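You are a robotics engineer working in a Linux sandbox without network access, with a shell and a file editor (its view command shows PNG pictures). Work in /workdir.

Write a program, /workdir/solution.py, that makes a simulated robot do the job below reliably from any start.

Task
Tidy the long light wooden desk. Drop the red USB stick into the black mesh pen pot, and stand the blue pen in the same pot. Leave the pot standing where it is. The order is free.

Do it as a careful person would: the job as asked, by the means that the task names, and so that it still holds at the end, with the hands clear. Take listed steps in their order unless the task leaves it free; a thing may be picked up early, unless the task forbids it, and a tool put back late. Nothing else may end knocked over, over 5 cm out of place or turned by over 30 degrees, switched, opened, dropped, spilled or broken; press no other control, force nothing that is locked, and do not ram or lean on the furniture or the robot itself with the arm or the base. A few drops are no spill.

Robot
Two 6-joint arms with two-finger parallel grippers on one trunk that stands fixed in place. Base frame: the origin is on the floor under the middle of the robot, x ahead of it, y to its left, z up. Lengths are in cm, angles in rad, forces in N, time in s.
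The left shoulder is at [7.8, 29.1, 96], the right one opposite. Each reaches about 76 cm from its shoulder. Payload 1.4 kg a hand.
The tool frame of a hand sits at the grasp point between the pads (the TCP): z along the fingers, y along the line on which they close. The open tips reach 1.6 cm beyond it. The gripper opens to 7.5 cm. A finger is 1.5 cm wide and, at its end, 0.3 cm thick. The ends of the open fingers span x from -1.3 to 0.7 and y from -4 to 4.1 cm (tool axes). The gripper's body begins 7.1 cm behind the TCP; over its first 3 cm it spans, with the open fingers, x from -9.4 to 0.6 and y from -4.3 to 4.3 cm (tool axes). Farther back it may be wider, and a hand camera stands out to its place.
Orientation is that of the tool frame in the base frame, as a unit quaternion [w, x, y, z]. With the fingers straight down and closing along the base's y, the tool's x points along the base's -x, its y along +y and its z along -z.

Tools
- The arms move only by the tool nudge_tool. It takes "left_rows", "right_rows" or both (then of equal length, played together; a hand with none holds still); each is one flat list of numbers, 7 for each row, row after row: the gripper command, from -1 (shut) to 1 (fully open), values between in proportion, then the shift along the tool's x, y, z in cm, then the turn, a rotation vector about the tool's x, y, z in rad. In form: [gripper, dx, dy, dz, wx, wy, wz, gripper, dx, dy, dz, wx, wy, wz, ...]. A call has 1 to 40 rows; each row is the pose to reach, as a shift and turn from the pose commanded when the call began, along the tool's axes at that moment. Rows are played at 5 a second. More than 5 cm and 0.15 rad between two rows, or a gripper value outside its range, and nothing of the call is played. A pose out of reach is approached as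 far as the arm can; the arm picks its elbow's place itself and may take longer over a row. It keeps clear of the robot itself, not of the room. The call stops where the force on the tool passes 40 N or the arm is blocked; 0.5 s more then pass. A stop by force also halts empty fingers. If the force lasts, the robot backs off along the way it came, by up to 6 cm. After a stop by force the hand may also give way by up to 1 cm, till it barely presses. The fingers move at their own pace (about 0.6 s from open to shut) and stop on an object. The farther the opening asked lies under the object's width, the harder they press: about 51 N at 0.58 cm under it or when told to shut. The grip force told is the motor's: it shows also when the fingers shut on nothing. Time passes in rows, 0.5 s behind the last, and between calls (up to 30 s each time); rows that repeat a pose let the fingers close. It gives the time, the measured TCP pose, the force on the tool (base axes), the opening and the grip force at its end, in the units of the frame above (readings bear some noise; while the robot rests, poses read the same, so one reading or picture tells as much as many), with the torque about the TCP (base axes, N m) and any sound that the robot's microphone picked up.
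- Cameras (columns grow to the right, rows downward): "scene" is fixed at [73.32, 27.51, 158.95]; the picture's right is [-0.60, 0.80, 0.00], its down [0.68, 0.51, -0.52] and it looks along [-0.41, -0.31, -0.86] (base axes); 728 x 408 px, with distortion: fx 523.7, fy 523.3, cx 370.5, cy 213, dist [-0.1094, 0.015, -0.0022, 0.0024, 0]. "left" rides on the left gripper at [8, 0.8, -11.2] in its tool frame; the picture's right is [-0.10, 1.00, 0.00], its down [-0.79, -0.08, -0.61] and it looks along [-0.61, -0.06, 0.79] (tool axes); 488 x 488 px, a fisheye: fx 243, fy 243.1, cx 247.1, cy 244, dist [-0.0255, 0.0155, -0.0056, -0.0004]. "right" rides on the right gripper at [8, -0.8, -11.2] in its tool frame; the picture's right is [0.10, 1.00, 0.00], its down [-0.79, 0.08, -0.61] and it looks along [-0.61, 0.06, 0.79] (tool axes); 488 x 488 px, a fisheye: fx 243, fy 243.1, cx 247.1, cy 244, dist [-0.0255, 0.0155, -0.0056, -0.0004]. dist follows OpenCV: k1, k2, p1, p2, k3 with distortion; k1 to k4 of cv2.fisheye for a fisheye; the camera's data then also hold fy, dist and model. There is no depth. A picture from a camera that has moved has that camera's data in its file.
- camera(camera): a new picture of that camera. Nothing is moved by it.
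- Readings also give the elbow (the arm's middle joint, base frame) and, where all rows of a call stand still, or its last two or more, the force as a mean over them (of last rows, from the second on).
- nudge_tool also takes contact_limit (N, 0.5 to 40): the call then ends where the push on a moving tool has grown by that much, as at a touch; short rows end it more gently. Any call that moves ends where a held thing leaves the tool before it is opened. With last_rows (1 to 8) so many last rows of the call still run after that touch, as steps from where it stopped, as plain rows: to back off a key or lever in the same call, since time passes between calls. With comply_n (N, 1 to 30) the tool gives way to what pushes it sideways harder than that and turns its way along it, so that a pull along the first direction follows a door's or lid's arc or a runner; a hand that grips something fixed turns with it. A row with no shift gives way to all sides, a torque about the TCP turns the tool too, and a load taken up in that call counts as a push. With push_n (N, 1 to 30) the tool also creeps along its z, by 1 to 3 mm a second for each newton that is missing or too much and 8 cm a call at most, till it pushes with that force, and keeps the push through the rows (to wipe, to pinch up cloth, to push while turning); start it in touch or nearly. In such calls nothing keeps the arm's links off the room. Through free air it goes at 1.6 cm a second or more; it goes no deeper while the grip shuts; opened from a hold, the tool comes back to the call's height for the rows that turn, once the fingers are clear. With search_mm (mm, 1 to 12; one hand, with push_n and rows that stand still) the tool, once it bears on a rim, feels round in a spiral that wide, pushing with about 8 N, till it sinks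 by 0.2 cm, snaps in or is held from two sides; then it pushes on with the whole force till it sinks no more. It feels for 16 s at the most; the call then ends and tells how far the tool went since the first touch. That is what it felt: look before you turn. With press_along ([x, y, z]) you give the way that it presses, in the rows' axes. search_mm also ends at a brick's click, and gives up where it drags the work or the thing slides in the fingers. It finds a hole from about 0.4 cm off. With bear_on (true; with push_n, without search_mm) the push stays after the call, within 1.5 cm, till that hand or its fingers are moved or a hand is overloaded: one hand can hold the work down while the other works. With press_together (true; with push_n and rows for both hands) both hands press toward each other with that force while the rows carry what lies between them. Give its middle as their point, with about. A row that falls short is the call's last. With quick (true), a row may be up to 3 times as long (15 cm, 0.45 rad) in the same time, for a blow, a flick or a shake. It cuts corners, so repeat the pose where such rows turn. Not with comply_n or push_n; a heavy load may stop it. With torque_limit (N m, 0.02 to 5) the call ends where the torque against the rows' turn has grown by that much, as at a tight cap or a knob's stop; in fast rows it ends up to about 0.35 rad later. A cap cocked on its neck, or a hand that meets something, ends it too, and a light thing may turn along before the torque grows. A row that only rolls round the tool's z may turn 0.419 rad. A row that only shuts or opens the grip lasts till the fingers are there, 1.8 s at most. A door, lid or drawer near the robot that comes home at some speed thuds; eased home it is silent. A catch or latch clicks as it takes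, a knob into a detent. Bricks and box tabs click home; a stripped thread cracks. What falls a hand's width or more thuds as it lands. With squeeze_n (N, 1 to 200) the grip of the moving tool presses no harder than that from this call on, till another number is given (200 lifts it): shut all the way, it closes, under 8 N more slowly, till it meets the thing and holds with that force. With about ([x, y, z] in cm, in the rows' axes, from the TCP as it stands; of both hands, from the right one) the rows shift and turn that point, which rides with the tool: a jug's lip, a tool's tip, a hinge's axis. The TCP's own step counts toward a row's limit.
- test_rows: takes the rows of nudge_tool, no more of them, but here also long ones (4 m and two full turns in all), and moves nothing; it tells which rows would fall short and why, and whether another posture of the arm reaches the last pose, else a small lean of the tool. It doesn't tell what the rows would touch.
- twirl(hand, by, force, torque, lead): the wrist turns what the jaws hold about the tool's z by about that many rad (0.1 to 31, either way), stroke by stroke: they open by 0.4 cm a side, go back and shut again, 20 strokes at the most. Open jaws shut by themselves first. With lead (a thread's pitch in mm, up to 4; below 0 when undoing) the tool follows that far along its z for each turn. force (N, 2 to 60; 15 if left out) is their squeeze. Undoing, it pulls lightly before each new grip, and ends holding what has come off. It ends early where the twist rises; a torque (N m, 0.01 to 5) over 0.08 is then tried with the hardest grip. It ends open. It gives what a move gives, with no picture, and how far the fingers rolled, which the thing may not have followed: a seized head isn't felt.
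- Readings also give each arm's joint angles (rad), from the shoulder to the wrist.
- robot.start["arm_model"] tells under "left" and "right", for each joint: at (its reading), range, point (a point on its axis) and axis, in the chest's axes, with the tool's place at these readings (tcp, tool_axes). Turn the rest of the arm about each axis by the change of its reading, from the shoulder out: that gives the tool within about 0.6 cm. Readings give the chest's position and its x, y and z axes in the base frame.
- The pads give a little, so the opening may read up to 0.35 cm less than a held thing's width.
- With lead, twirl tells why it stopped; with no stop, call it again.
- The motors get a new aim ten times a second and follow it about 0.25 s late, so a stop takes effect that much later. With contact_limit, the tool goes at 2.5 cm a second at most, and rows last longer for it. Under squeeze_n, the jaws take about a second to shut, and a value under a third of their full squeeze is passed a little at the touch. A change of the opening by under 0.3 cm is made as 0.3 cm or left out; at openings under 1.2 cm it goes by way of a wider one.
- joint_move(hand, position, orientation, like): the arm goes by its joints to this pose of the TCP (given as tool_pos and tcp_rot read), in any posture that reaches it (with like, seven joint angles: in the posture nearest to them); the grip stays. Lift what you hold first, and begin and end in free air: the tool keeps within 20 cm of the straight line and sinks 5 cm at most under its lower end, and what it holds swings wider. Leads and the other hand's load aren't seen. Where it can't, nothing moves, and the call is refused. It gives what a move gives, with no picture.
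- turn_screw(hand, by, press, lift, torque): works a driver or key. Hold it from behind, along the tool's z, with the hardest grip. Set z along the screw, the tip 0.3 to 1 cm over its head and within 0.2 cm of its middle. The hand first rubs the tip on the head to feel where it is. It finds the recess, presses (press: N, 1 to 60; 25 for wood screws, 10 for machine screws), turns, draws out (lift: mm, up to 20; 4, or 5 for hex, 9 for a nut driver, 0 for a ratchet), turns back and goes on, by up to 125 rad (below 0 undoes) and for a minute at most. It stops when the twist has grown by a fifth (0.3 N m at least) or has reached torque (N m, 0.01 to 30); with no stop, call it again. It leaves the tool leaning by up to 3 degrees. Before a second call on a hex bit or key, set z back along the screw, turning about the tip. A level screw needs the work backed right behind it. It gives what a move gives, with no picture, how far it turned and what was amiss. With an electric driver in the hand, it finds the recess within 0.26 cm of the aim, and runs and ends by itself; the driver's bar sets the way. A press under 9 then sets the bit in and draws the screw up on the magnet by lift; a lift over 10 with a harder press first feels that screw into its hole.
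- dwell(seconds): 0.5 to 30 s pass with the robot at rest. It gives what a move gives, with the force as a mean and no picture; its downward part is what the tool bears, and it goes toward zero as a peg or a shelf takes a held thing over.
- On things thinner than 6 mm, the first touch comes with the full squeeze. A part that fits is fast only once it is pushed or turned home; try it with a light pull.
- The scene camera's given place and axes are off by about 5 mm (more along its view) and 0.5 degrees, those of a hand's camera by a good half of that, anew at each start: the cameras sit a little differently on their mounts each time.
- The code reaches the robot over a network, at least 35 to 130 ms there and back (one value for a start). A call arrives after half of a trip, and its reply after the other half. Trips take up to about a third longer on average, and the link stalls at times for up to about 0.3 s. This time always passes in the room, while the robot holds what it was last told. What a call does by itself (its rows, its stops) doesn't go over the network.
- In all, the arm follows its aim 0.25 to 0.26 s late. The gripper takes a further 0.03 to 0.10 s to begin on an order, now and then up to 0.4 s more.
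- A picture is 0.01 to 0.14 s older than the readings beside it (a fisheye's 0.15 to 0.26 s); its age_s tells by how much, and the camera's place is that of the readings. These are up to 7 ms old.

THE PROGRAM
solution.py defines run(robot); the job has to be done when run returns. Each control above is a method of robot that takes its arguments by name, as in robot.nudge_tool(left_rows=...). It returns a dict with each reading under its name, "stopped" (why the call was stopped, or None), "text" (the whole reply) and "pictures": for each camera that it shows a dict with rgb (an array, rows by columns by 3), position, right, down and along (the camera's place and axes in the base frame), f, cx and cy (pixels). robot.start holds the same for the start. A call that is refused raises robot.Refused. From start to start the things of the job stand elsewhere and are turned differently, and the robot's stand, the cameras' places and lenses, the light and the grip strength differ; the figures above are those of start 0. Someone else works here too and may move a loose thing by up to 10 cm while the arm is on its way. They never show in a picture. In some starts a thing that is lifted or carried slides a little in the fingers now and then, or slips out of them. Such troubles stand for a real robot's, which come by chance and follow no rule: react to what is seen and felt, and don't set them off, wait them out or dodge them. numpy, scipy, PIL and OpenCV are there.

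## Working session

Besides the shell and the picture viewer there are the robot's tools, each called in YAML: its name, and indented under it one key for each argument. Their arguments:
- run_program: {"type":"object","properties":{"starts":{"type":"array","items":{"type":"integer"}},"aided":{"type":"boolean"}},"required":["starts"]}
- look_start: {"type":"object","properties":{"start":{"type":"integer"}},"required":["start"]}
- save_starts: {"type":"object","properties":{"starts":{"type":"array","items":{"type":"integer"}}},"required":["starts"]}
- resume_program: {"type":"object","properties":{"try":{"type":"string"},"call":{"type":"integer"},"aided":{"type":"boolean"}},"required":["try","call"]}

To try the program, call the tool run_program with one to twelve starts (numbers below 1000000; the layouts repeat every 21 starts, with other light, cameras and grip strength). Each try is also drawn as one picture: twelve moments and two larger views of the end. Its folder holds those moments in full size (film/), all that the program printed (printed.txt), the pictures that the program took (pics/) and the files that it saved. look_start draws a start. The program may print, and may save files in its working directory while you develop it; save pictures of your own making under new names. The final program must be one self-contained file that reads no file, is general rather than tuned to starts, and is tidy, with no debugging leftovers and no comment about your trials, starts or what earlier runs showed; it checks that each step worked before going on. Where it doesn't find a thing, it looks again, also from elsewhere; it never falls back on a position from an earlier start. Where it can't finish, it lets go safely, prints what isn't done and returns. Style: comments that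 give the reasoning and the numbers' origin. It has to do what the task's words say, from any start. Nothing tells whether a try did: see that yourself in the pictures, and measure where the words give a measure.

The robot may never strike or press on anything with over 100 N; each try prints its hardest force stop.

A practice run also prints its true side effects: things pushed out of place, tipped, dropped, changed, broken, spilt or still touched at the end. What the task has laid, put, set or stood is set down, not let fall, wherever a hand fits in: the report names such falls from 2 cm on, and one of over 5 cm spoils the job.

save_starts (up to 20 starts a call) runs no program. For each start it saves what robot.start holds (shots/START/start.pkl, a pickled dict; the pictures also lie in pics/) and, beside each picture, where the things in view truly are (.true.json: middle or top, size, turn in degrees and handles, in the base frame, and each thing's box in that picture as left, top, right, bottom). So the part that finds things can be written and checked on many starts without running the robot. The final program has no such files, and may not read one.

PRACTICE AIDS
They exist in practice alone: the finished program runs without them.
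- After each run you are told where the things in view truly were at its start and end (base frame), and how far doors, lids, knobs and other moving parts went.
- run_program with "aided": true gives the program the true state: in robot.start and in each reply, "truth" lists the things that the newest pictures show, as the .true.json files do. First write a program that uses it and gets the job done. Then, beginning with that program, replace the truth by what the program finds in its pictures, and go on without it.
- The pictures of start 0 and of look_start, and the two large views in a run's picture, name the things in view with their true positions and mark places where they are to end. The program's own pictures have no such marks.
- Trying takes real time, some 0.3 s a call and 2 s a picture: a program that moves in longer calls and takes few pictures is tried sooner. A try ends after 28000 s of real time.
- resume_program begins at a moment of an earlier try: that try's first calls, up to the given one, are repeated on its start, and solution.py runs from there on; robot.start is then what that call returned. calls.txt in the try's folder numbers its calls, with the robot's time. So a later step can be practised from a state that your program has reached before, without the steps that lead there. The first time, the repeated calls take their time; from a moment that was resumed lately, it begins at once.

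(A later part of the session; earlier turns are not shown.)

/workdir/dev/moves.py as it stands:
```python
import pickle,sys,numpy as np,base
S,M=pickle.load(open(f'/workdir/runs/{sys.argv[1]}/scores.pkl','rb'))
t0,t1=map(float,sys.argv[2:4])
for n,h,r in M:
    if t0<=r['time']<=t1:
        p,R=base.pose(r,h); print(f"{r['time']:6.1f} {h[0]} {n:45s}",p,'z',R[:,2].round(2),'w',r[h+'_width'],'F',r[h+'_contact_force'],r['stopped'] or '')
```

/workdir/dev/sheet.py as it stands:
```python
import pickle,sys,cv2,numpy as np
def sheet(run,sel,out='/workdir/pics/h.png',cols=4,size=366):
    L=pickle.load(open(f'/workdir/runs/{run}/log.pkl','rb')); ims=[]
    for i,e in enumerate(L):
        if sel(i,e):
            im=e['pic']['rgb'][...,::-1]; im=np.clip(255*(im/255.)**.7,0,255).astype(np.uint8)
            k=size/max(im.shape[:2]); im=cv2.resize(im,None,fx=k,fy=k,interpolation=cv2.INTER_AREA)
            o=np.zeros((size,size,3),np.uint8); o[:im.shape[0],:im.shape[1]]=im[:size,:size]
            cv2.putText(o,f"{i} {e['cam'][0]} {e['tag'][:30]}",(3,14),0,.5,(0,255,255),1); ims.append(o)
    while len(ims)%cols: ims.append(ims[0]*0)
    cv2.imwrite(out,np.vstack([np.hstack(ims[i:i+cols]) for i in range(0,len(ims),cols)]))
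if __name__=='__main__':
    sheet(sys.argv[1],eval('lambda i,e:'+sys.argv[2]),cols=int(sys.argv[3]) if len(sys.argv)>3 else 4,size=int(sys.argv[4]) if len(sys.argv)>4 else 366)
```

```bash
cd /workdir/dev; grep -v "stops so far" ../runs/012_start128/printed.txt | cut -c1-170 | head -60; python moves.py 012_start128 0 130 | cut -c1-170; python sheet.py 012_start128 "2<i<31" 7 260
```

```text
The USB stick: it was laid down for a better grip.
The USB stick: it was moved while the hand came down.
The USB stick: no hand has room to take it.
The USB stick: the fingers did not close on it.
The USB stick: no hand has room to take it.
The USB stick: no hand has room to take it.
The USB stick: no hand has room to take it.
The USB stick: no hand has room to take it.
The USB stick: no hand has room to take it.
The USB stick: no hand has room to take it.
The USB stick: no hand has room to take it.
The USB stick: no hand has room to take it.
Not done: the USB stick is not in the pot.
forced 4.8 0.0
The pen: it was laid down for a better grip.
forced 9.6 0.0
The pen: it was laid down for a better grip.
stopped in row 5 (left hand): the arm was blocked (forearm on something outside); the commanded pose is now the measured one
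The pen: the left arm did not get through its move (stopped in row 5 (left hand): the arm was blocked (forearm on something outside); the commanded pose is now the measur
stopped in row 15 (left hand): the arm was blocked; the commanded pose is now the measured one
The pen: the left arm did not get through its move (stopped in row 15 (left hand): the arm was blocked; the commanded pose is now the measured one).
stopped in row 12 (left hand): the arm was blocked (forearm on something outside); the commanded pose is now the measured one
The pen: the left arm did not get through its move (stopped in row 12 (left hand): the arm was blocked (forearm on something outside); the commanded pose is now the measu
stopped in row 18 (left hand): the arm was blocked; the commanded pose is now the measured one
The pen: the left arm did not get through its move (stopped in row 18 (left hand): the arm was blocked; the commanded pose is now the measured one).
stopped in row 14 (left hand): the arm was blocked (forearm on something outside); the commanded pose is now the measured one
The pen: the left arm did not get through its move (stopped in row 14 (left hand): the arm was blocked (forearm on something outside); the commanded pose is now the measu
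The pen is in the pot.
   2.3 l travel<rest<survey                            [29.27 26.83 99.03] z [ 0.31 -0.21 -0.93] w 7.5 F [3.7, -1.4, 3.1] 
   4.6 r travel<rest<survey                            [ 29.35 -27.11  99.27] z [ 0.31  0.21 -0.93] w 7.5 F [3.5, -1.5, 3.1] 
   9.4 r travel<go<look_closely<survey                 [42.79 -2.88 91.64] z [ 0.23  0.14 -0.96] w 7.5 F [-6.2, -5.3, -2.4] 
  13.1 r travel<rest<locate                            [ 29.53 -26.8   98.93] z [ 0.32  0.21 -0.93] w 7.5 F [3.4, 0.8, 2.9] 
  17.7 r travel<go<go_to_pose<hover<pick               [ 59.09 -17.03  84.46] z [ 0.32 -0.   -0.95] w 4.0 F [-10.2, -2.6, -1.8] 
  22.6 r travel<go<go_to_pose<hover<pick               [ 55.24 -16.42  83.15] z [ 0.22  0.1  -0.97] w 4.0 F [-8.8, -1.8, -1.7] 
  24.3 r shift<steer<pick                              [ 55.38 -16.27  82.96] z [ 0.23  0.11 -0.97] w 4.0 F [7.8, 1.7, 0.0] 
  26.2 r shift<steer<pick                              [ 55.49 -15.86  75.42] z [ 0.25  0.11 -0.96] w 4.0 F [-3.3, -1.3, 1.7] 
  27.1 r shift<steer<pick                              [ 55.24 -16.07  74.25] z [ 0.25  0.11 -0.96] w 4.0 F [0.3, 1.1, 1.4] 
  28.3 r shift<steer<pick                              [ 55.26 -16.13  74.23] z [ 0.25  0.11 -0.96] w 4.0 F [-1.3, -0.6, 1.4] 
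  29.8 r shift<touch_down<pick                         [ 55.06 -16.18  71.95] z [ 0.24  0.11 -0.96] w 4.0 F [-6.6, -1.9, 2.0] 
  30.6 r shift<sink<touch_down<pick                    [ 54.97 -16.2   71.65] z [ 0.24  0.11 -0.97] w 4.0 F [-6.3, -1.7, 4.0] 
  31.5 r shift<sink<touch_down<pick                    [ 54.99 -16.23  71.66] z [ 0.24  0.11 -0.96] w 4.0 F [-8.3, -2.0, 3.9] 
  32.4 r shift<sink<touch_down<pick                    [ 54.99 -16.22  71.64] z [ 0.24  0.11 -0.97] w 4.0 F [-8.7, -2.1, 5.9] 
  34.2 r set_opening<pick<<module>                     [ 55.43 -16.06  71.68] z [ 0.26  0.11 -0.96] w 1.68 F [-3.4, -0.8, 3.2] 
  36.7 r shift<pick                                    [ 55.07 -16.19  82.91] z [ 0.22  0.1  -0.97] w 1.68 F [5.5, 2.0, -2.1] 
  37.6 r shift<back_off<lay_down<regrip<place          [ 55.16 -16.16  84.17] z [ 0.22  0.1  -0.97] w 1.68 F [1.9, 0.5, -2.1] 
  44.6 r travel<go<go_to_pose<lay_down<regrip          [27.73  2.8  83.94] z [-0.    0.26 -0.97] w 1.68 F [-3.3, -5.2, 0.3] 
  46.7 r shift<steer<lay_down<regrip<place             [28.32  3.71 74.47] z [ 0.01  0.27 -0.96] w 1.68 F [-2.0, -1.5, 3.9] 
  48.1 r shift<touch_down<lay_down<regrip<place        [28.32  3.74 72.19] z [ 0.    0.27 -0.96] w 1.68 F [-2.0, -0.9, 1.1] 
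  49.0 r shift<sink<touch_down<lay_down<regrip         [28.33  3.8  72.08] z [ 0.01  0.27 -0.96] w 1.68 F [-0.9, -1.7, 3.5] 
  49.9 r shift<sink<touch_down<lay_down<regrip         [28.38  3.93 72.05] z [ 0.01  0.27 -0.96] w 1.68 F [-2.8, -3.5, 6.4] 
  50.7 r shift<sink<touch_down<lay_down<regrip         [28.42  4.07 72.01] z [ 0.01  0.27 -0.96] w 1.68 F [-4.3, -5.0, 8.6] 
  52.8 r set_opening<let_go<lay_down<regrip<place      [28.44  4.07 72.1 ] z [ 0.01  0.28 -0.96] w 2.98 F [0.4, 0.2, 0.6] 
  55.1 r shift<back_off<lay_down<regrip<place          [28.02  3.19 81.99] z [-0.01  0.25 -0.97] w 2.98 F [-0.8, -2.5, -1.5] 
  56.2 r shift<back_off<recover                        [28.08  3.25 84.27] z [-0.01  0.25 -0.97] w 2.98 F [1.4, 0.8, -3.1] 
  58.3 r travel<go<look_closely<locate                 [25.31 -0.78 91.51] z [ 0.13  0.22 -0.97] w 2.98 F [2.1, 3.9, 1.3] 
  62.3 r travel<rest<go<go_to_pose<hover               [ 29.52 -26.67  99.3 ] z [ 0.32  0.21 -0.92] w 2.98 F [1.9, 0.7, 0.4] 
  66.4 l travel<go<go_to_pose<hover<pick               [28.78  4.25 83.93] z [-0.01  0.08 -1.  ] w 4.0 F [-3.1, 6.2, 0.7] 
  68.3 l shift<steer<pick                              [28.85  1.46 82.67] z [-0.    0.07 -1.  ] w 4.0 F [-2.4, 5.3, 0.2] 
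  70.2 l shift<steer<pick                              [28.83  1.19 74.45] z [-0.    0.07 -1.  ] w 4.0 F [-0.5, 1.1, 1.7] 
  72.6 l shift<back_off<recover                        [28.48  1.78 82.99] z [-0.02  0.1  -1.  ] w 4.0 F [0.3, -0.8, -3.2] 
  74.7 l travel<go<look_closely<locate                 [21.37  3.63 92.3 ] z [ 0.01  0.01 -1.  ] w 4.0 F [3.6, -6.1, 0.5] 
  78.7 l travel<rest<go<go_to_pose<hover               [29.17 26.82 98.97] z [ 0.31 -0.21 -0.93] w 4.0 F [3.2, 0.4, 1.5] 
  83.0 r travel<go<go_to_pose<hover<pick               [20.11  2.4  84.11] z [-0.3   0.   -0.95] w 3.98 F [-0.9, -1.9, 0.6] 
  86.0 r travel<go<go_to_pose<hover<pick               [19.82  4.68 83.55] z [-0.52  0.48 -0.71] w 3.98 F [4.4, 3.8, -1.5] 
  87.4 r shift<back_off<recover                        [19.59  4.39 84.48] z [-0.53  0.47 -0.71] w 3.98 F [-1.5, 0.6, -3.5] 
  94.7 r travel<go<look_closely<locate                 [15.84  1.6  91.75] z [ 0.12  0.22 -0.97] w 3.98 F [-0.1, -3.5, -1.4] 
  97.8 r travel<go<look_closely<locate                 [43.04 -2.89 91.44] z [ 0.23  0.13 -0.96] w 3.98 F [-9.0, -5.5, -3.2] 
 100.6 r travel<go<look_closely<locate                 [ 42.15 -24.85  90.91] z [ 0.25 -0.   -0.97] w 3.98 F [6.8, 1.9, 0.0] 
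 104.9 r travel<go<look_closely<locate                 [42.6  15.18 89.43] z [ 0.26  0.43 -0.86] w 3.98 F [-3.5, -4.7, -0.3] 
 111.8 r travel<go<look_closely<locate                 [27.94 -0.1  92.24] z [ 0.    0.01 -1.  ] w 3.98 F [-4.5, -7.3, -3.5] 
 116.1 r travel<rest<go<go_to_pose<hover               [ 29.38 -26.68  98.8 ] z [ 0.31  0.21 -0.93] w 3.98 F [2.8, 0.7, 3.0] 
 120.1 l travel<go<go_to_pose<hover<pick               [19.83  5.9  84.05] z [-0.3  -0.   -0.95] w 4.0 F [-0.7, 2.0, -0.3] 
 129.0 l travel<go<go_to_pose<hover<pick               [20.1   4.13 84.16] z [-0.44 -0.52 -0.73] w 4.0 F [0.5, 0.8, 2.3] 
```

View /workdir/pics/h.png

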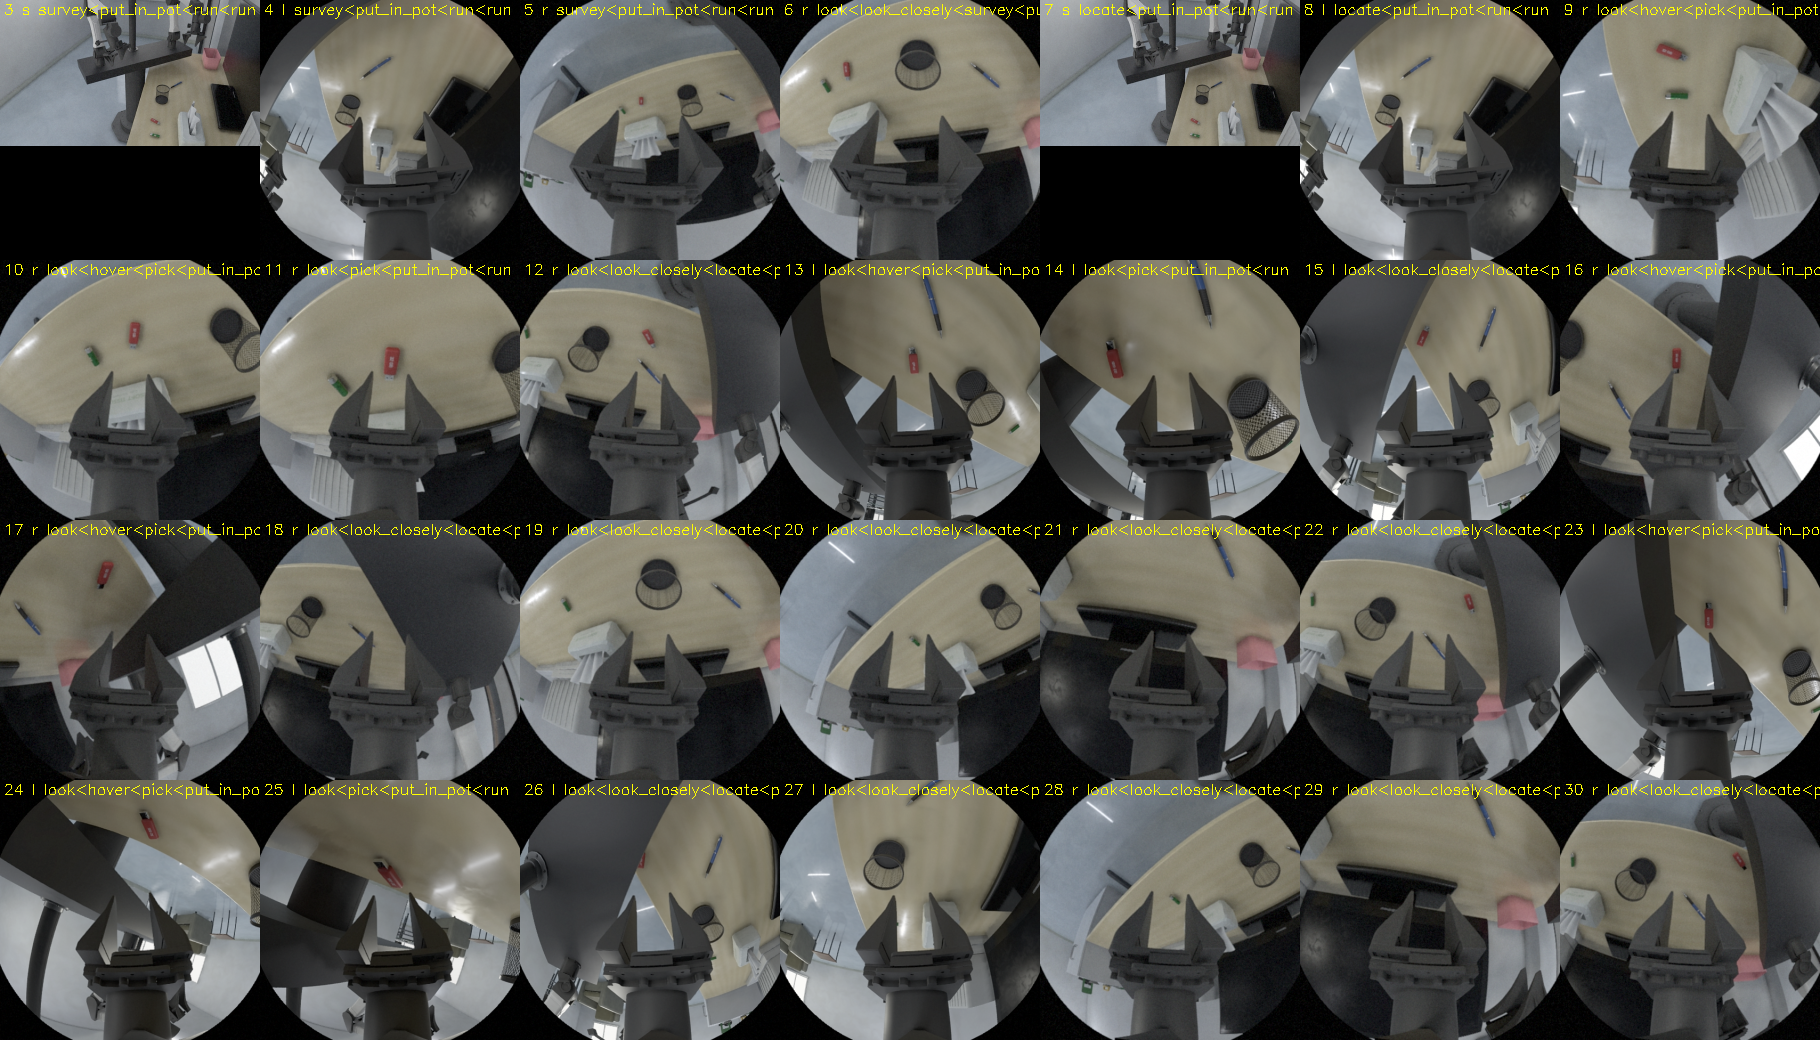

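View /workdir/runs/012_start128/film.png

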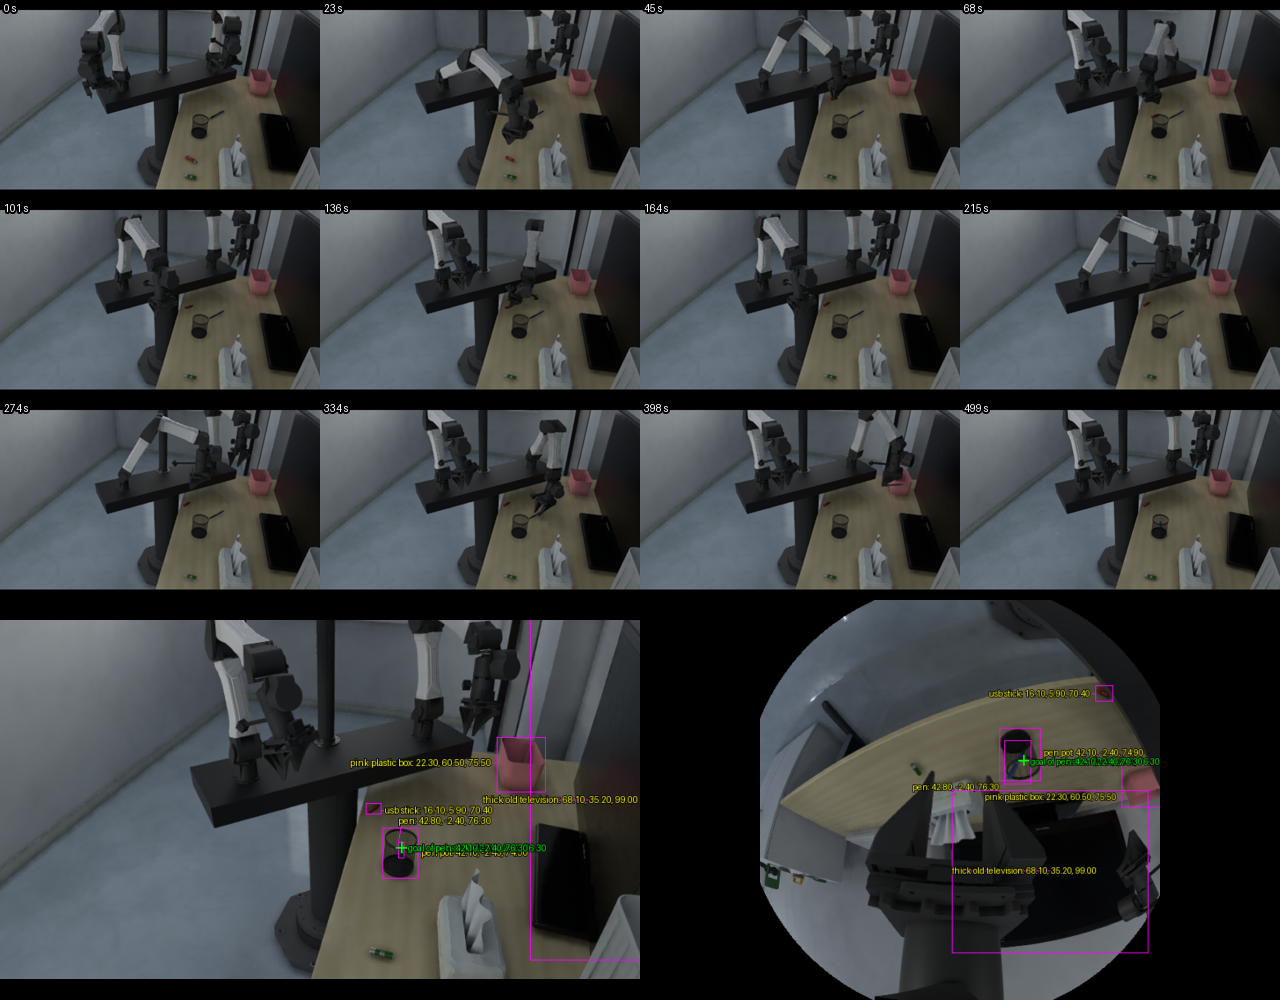

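```bash
cd /workdir/dev && ls && wc -l p*.py && cat p0_head.py p1_vision.py
```

```text
aided_job.py
base.py
build.sh
data.py
err.py
final.py
geo.py
harness.py
inject1.py
lib.py
margins.py
moves.py
old
p0_head.py
p1_vision.py
p2_arm.py
p3_plan.py
p4_move.py
p5_job.py
sheet.py
t_desk.py
t_hand.py
t_in.py
t_lying.py
t_moved.py
t_part.py
t_plan.py
t_pot.py
t_pot2.py
t_pot3.py
t_pot4.py
t_prof.py
trace.py
tri.py
vis.py
  116 p0_head.py
  260 p1_vision.py
  178 p2_arm.py
  164 p3_plan.py
  164 p4_move.py
  276 p5_job.py
 1158 total
"""Put the red USB stick into the mesh pen pot and stand the blue pen in it.

Both things are handled alike: find them in the pictures, plan a grip and a way into the pot
that the arm can reach with room to spare, steer the last centimetres by the hand's own camera,
and look afterwards whether it worked. The stick goes first, so that no pen juts out of the pot
while a hand works over it. Units: cm and rad, base frame, unless said otherwise.
"""
from dataclasses import dataclass, replace
from itertools import chain, product

import cv2
import numpy as np
from scipy import ndimage
from scipy.spatial.transform import Rotation

UP = np.array([0.0, 0.0, 1.0])
HANDS = ("left", "right")
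CAMERAS = ("scene", *HANDS)

# Sizes of the furniture and the things. Where they stand is found anew in the pictures.
DESK_Z = 70.0
LYING_Z = DESK_Z + 0.5  # the middle of the stick or the pen on the desk
POT_RADIUS, POT_HEIGHT, POT_DEPTH = 4.0, 9.8, 9.4
RIM_Z = DESK_Z + POT_HEIGHT


@dataclass(frozen=True)
class Kind:
    """A long thing that lies flat on the desk."""
    name: str
    length: float
    width: float
    marks: tuple  # from the middle: where its colour begins and ends, and its plug or grip ends


USB = Kind("USB stick", 5.8, 1.8, (-2.9, 1.6, 2.9))
PEN = Kind("pen", 14.2, 1.0, (-6.2, 2.0, 5.4))


@dataclass
class Lying:
    """Where such a thing lies; the axis points to the stick's plug or the pen's point."""
    kind: Kind
    centre: np.ndarray
    axis: np.ndarray


@dataclass
class Held:
    """Such a thing in the tool frame; lead points to the end that goes into the pot first."""
    kind: Kind
    centre: np.ndarray
    lead: np.ndarray
    sense: int  # +1 if that end is the plug or the point, else -1

    @property
    def end(self):
        return self.centre + self.lead * self.kind.length / 2

    @property
    def points(self):
        return self.centre + np.outer(np.linspace(-0.5, 0.5, 7) * self.kind.length, self.lead)

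    @property
    def swing(self):
        """Its angle between the pads, from the tool's x toward z."""
        return np.arctan2(self.lead[2], self.lead[0])


class Setback(Exception):
    """A step did not work; the job can go on from a fresh look."""


def unit(v):
    return v / np.maximum(np.linalg.norm(v, axis=-1, keepdims=True), 1e-9)


def dot(a, b):
    return np.sum(a * b, axis=-1)


def apart(a, b):
    """Level distance."""
    return np.linalg.norm((a - b)[..., :2], axis=-1)


def heading(angle):
    """Level unit vector(s) at that angle from the base's x."""
    return np.stack([np.cos(angle), np.sin(angle), np.zeros_like(angle)], axis=-1)


def turned(axis, angle):
    """Rotation matrix (or matrices) about the named coordinate axis."""
    angle = np.asarray(angle, float)
    return Rotation.from_euler(axis, angle.reshape(-1, 1)).as_matrix().reshape(*angle.shape, 3, 3)


def tool_axes(azimuth, pitch, side=0.0):
    """Fingers down with the tool's x along the azimuth, then swung toward that x by pitch and
    about the azimuth's line by side. A positive pitch raises the camera and lowers the body."""
    return turned("z", azimuth) @ turned("x", np.pi + np.asarray(side)) @ turned("y", pitch)


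def to_base(pos, axes, points):
    """Tool-frame points in the base frame, for one pose or many."""
    return pos[..., None, :] + points @ np.swapaxes(axes, -1, -2)


def grid(*values):
    """All combinations of the values, as one flat array for each."""
    return [g.ravel() for g in np.meshgrid(*values, indexing="ij")]


def all_round(step):
    """Angles round the circle, step degrees apart."""
    return np.radians(np.arange(0, 360, step))


# ------------------------------------------------------------------ seeing

CELL = 0.3  # of the desk's map, which covers all that the arms reach
TOP_X, TOP_Y = np.meshgrid(np.arange(0, 100, CELL), np.arange(-70, 70, CELL), indexing="ij")
TOP = np.stack([TOP_X, TOP_Y, np.full_like(TOP_X, LYING_Z)], axis=-1)
RING = heading(all_round(9))


def ramp(value, low, high):
    return np.clip((value - low) / (high - low), 0, 1)


class View:
    """A picture with its camera. Colours are taken as log ratios to the desk's wood, which
    removes the camera's own brightness and colour cast."""

    def __init__(self, picture):
        self.position = np.array(picture["position"], float)
        self.axes = np.column_stack([picture[name] for name in ("right", "down", "along")])
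        self.focal = np.array([picture["f"], picture["fy"]])
        self.middle = np.array([picture["cx"], picture["cy"]])
        self.dist, self.fisheye = picture["dist"], picture["model"] == "fisheye"
        tone = np.log(cv2.GaussianBlur(np.float32(picture["rgb"]), (0, 0), 0.8) + 5)
        r, g, b = np.moveaxis(tone, -1, 0)
        yellowish = (abs(r - b - 0.3) < 0.2) & (abs(r - g - 0.06) < 0.12) & (g > np.log(50))
        wood = np.median(tone[yellowish], axis=0) if yellowish.any() else np.log([105, 100, 80])
        r, g, b = np.moveaxis(tone - wood, -1, 0)
        self.light = (r + g + b) / 3
        self.wood = np.float32((abs(r - b) < 0.16) & (abs(r - g) < 0.1) & (self.light > -0.7))
        # Red is about 0.9 redder than wood, blue 1.0 bluer. Both are dark in the other channels,
        # which tells them from the pink box and the bluish floor.
        self.colour = {USB: ramp(r - g, 0.25, 0.65) * ramp(-g, 0.1, 0.4),
                       PEN: ramp(b - r, 0.35, 0.8) * ramp(-r, 0.15, 0.5)}
        # The pen's grip is black; the plug mirrors the room and is only known to differ from wood.
        nearby = cv2.GaussianBlur(self.light * self.wood, (0, 0), 12) / (
            cv2.GaussianBlur(self.wood, (0, 0), 12) + 1e-3)
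        odd = np.maximum(ramp(abs(self.light - nearby), 0.15, 0.5), ramp(abs(b - r), 0.1, 0.3))
        self.tail = {USB: odd * (1 - self.colour[USB]),
                     PEN: ramp(-self.light, 0.3, 0.7) * (1 - self.colour[PEN])}

    def project(self, points):
        """Pixels (column, row) of these points; -1 for those outside the lens's field."""
        x, y, z = np.moveaxis((points - self.position) @ self.axes, -1, 0)
        off_axis = np.hypot(x, y) + 1e-9
        angle = np.arctan2(off_axis, z)
        k = self.dist
        if self.fisheye:
            gain = angle * np.polyval([k[3], k[2], k[1], k[0], 1], angle ** 2) / off_axis
            u, v = x * gain, y * gain
        else:
            x, y = x / np.maximum(z, 1), y / np.maximum(z, 1)
            square = x * x + y * y
            gain = np.polyval([k[4], k[1], k[0], 1], square)
            u = x * gain + 2 * k[2] * x * y + k[3] * (square + 2 * x * x)
            v = y * gain + 2 * k[3] * x * y + k[2] * (square + 2 * y * y)
        pixels = np.stack([u, v], axis=-1) * self.focal + self.middle
        return np.where(angle[..., None] < (1.12 if self.fisheye else 0.8), pixels, -1.0)

    def sample(self, image, points, outside=0.0):
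        """The image's values where these points show."""
        column, row = np.moveaxis(self.project(points), -1, 0)
        return ndimage.map_coordinates(image, [row, column], order=1, cval=outside)


def climb(match, candidates, step):
    """The best match near the candidates: keep the best few, scatter new ones about them and
    narrow the scatter. Returns its parameters and its score."""
    noise = np.random.default_rng(0)
    for narrowing in 0.75 ** np.arange(10):
        best = candidates[np.argsort(-match(candidates))[:25]]
        near = np.repeat(best, 16, axis=0)
        candidates = np.vstack([best, near + narrowing * step * noise.normal(size=near.shape)])
    scores = match(candidates)
    return candidates[np.argmax(scores)], scores.max()


def pot_match(view, poses):
    """How well pots in these poses (rim centre, tilt along x and y) match, from 0 to 3: the shares
    of the rim that show as a dark band, of the walls as an outline, and of the foot as a dark disc."""
    centre = poses[:, None, :3]
    up = unit(np.column_stack([poses[:, 3:], np.ones(len(poses))]))[:, None]
    outward = RING - up * dot(RING, up)[..., None]

    def circle(drop, radius):
        points = centre - drop * up + radius * outward
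        return points, unit(np.cross(points - view.position, np.cross(up, outward)))

    def light(points, across, *offsets):
        return [view.sample(view.light, points + d * across, np.nan) for d in offsets]

    def share(contrast, full):
        return np.nan_to_num(np.tanh(np.maximum(contrast, 0) / full)).mean(axis=1)

    inner, band, outer = light(*circle(0.35, POT_RADIUS - 0.1), -0.65, 0, 0.65)  # it is 0.7 cm high
    rim = share(np.minimum(inner, outer) - band, 0.4)

    sight = centre - view.position
    sight -= up * dot(sight, up)[..., None]
    sine = np.minimum(POT_RADIUS / np.linalg.norm(sight, axis=-1, keepdims=True), 1)
    sides = np.repeat([-1, 1], 12)[:, None] * np.cross(up, unit(sight))
    grazed = np.sqrt(1 - sine ** 2) * sides - sine * unit(sight)
    drops = np.tile(np.linspace(0.3, 8.5, 12), 2)[:, None]
    inner, outer = light(centre - drops * up + (POT_RADIUS - 0.1) * grazed, grazed, -0.2, 0.3)
    walls = share(outer - inner, 0.4)

    edge, across = circle(POT_HEIGHT - 0.25, POT_RADIUS)
    inner, outer = light(edge, across, -0.4, 0.4)
    foot = share((outer - inner) * ramp(-inner, 0.4, 0.7), 0.45)
    on_desk = ramp(view.sample(view.wood, edge + 1.5 * across).mean(axis=1), 0, 0.15)
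    return rim + walls + foot * on_desk


POT_SEEN = 1.5  # half of the full match; other dark things imitate one of its three parts at most


def find_pot(view):
    """The rim's centre, searched for all over the desk, or None."""
    x, y = grid(np.arange(10, 85.0), np.arange(-55, 55.0))
    poses = np.column_stack([x, y, np.tile([RIM_Z, 0, 0], (len(x), 1))])
    best, score = climb(lambda p: pot_match(view, p), poses, np.array([0.5, 0.5, 0, 0, 0]))
    return best[:3] if score > POT_SEEN else None


def fit_pot(view, guess, spread=5.0, least=POT_SEEN):
    """The rim's centre as a hand's camera shows it near the guess, or None. The hand's readings
    are off by some degrees, so height and tilt are fitted too, held lightly to the guess. The
    usual spread also finds a pot that has been moved by 10 cm."""
    scale = np.array([spread, spread, min(spread, 1.5), 0.06, 0.06])
    start = np.array([*guess, 0, 0])

    def match(poses):
        return pot_match(view, poses) - 0.01 * np.sum(((poses - start) / scale) ** 2, axis=1)

    poses = start + scale * np.random.default_rng(0).normal(size=(12000, 5))
    best, score = climb(match, poses, np.array([0.5, 0.5, 0.5, 0.04, 0.04]))
    return best[:3] if score > least else None


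def thing_match(view, kind, centres, axes):
    """Up to 1, how well sticks or pens in these places match: their colour on the body and not
    round it, then the plug or grip, which also tells which way they point."""
    def mean(image, begin, end, *offsets):
        along = np.linspace(begin, end, int(3 * (end - begin)) + 3)[:, None]
        points = centres[:, None] + along * axes[:, None]
        across = unit(np.cross(axes[:, None], points - view.position))
        return np.mean([view.sample(image, points + side * d * across).mean(axis=1)
                        for d in offsets for side in (-1, 1)], axis=0)

    begin, end, tail_end = kind.marks
    colour, tail, half = view.colour[kind], view.tail[kind], kind.width / 2
    body = (mean(colour, begin, end, 0.2 * half, 0.7 * half)
            - 0.7 * mean(colour, begin, end, half + 0.2, half + 0.8)
            - 0.35 * (mean(colour, begin - 1.5, begin, 0.2) + mean(colour, end, end + 1.5, 0.2)))
    ending = mean(tail, tail_end - 1.2, tail_end, 0.25) - mean(tail, tail_end, tail_end + 1.2, 0.3)
    return 0.8 * body + 0.2 * ending


# The least match that counts. Blur or the pot's mesh thin the colour of a thing to about half.
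THING_CLEAR, THING_FAINT = 0.45, 0.3


def find_lying(view, kind):
    """The thing lying flat on the desk, or None. The search starts from the narrow patches of its
    colour in the picture laid flat."""
    flat = view.sample(view.colour[kind], TOP)
    seeds = TOP[ndimage.white_tophat(flat, 11) > 0.4]
    if not len(seeds):
        return None
    seeds = seeds[::len(seeds) // 150 + 1]
    index, angle = grid(np.arange(len(seeds)), all_round(10))

    def placed(poses):
        axes = heading(poses[..., 3])
        return poses[..., :3] - axes * np.mean(kind.marks[:2]), axes

    best, score = climb(lambda poses: thing_match(view, kind, *placed(poses)),
                        np.column_stack([seeds[index], angle]), np.array([0.5, 0.5, 0, 0.1]))
    close = np.linalg.norm(best[:3] - view.position) < 45
    return Lying(kind, *placed(best)) if score > (THING_CLEAR if close else THING_FAINT) else None


def pen_in_hand(view, pose, held):
    """The held pen as the hand's camera shows it now, or None. It may have slid along itself or
    swung about the pads; sideways only the camera's mounting leaves it some play."""
    pos, axes = pose
    reach = dot(held.centre, held.lead)
    pads = held.centre - held.lead * reach
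    usual, most = np.array([[0.7, 0.06, 0.3, 0.04], [2.5, 0.8, 0.5, 0.1]])

    def placed(changes):
        slide, swing, side, skew = changes.T
        lead = turned("z", skew) @ turned("y", swing) @ held.lead
        return pads + (reach + slide)[:, None] * lead + np.outer(side, [0, 1, 0]), lead

    def match(changes):
        centre, lead = placed(changes)
        return (thing_match(view, PEN, pos + centre @ axes.T, held.sense * lead @ axes.T)
                - 0.01 * np.log1p((changes / usual) ** 2).sum(axis=1))

    best, score = climb(match, most * np.random.default_rng(0).uniform(-1, 1, (6000, 4)), 0.15 * most)
    centre, lead = placed(best[None])
    return Held(PEN, centre[0], lead[0], held.sense) if score > THING_CLEAR else None


def seen_in_pot(view, kind, rim):
    """Whether the thing shows inside the pot that has this rim: the stick as red on the floor,
    the pen as standing on the floor (or on the stick) and leaning on the rim."""
    floor = rim - POT_DEPTH * UP
    if kind is USB:
        x, y = grid(*[np.arange(-3.6, 3.7, 0.2)] * 2)
        spots = floor + np.column_stack([x, y, np.full(len(x), 0.7)])
        red = view.sample(view.colour[USB], spots[np.hypot(x, y) < POT_RADIUS - 0.3])
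        return red.sum() * 0.2 ** 2 > 1.0  # cm2; seen on edge through the mesh it shows twice that

    def match(stands):
        foot_angle, top_angle, height, sense = stands.T
        foot = floor + 3.2 * heading(foot_angle) + np.outer(np.clip(height, 0, 2), UP)
        rising = unit(rim + 3.2 * heading(top_angle) - foot)
        return thing_match(view, PEN, foot + rising * PEN.length / 2, sense[:, None] * rising)

    stands = np.column_stack(grid(all_round(10), all_round(10), [0.2, 1.2], [1, -1]))
    return climb(match, stands, np.array([0.1, 0.1, 0.3, 0]))[1] > THING_FAINT


class Desk:
    """Where the pictures have shown bare wood. Large gaps in it, and all that lies behind it as
    seen from the robot, count as clutter that stands there."""

    CLUTTER_TOP = DESK_Z + 20.0  # of the tissue pack, the tallest thing near the work

    def __init__(self, views, pot):
        wood, specks = apart(TOP, pot) < POT_RADIUS + 2, np.zeros(TOP_X.shape, bool)
        for view in views:
            # A hand's misread tilt shifts far things too much for a map.
            near = np.linalg.norm(TOP - view.position, axis=-1) < (70 if view.fisheye else np.inf)
            shown = near & (view.sample(view.wood, TOP) > 0.5)
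            wood |= shown
            # Small things vanish when the views are joined, so they are noted for each.
            specks |= ndimage.binary_opening(ndimage.binary_closing(shown, iterations=6) & ~shown)
        labels = ndimage.label(ndimage.binary_opening(wood, iterations=3))[0]
        wood = labels == np.argmax(np.bincount(labels.ravel(), weights=labels.ravel() > 0))
        gaps = np.maximum.accumulate(wood, axis=0) & ~wood
        large = ndimage.distance_transform_edt(gaps) * CELL > 2.5
        self.to_clutter = ndimage.distance_transform_edt(~large) * CELL - 2.5
        self.to_gap = ndimage.distance_transform_edt(wood & ~specks) * CELL

    @staticmethod
    def read(field, points):
        cells = np.moveaxis(points[..., :2] - TOP[0, 0, :2], -1, 0) / CELL
        return ndimage.map_coordinates(field, cells, order=0, mode="nearest")

    def clutter_distance(self, points):
        level = np.maximum(self.read(self.to_clutter, points), 0)
        return np.hypot(level, np.maximum(points[..., 2] - self.CLUTTER_TOP, 0))

    def bare_radius(self, points):
        """How far round these points there is nothing but wood."""
        return self.read(self.to_gap, points)
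```

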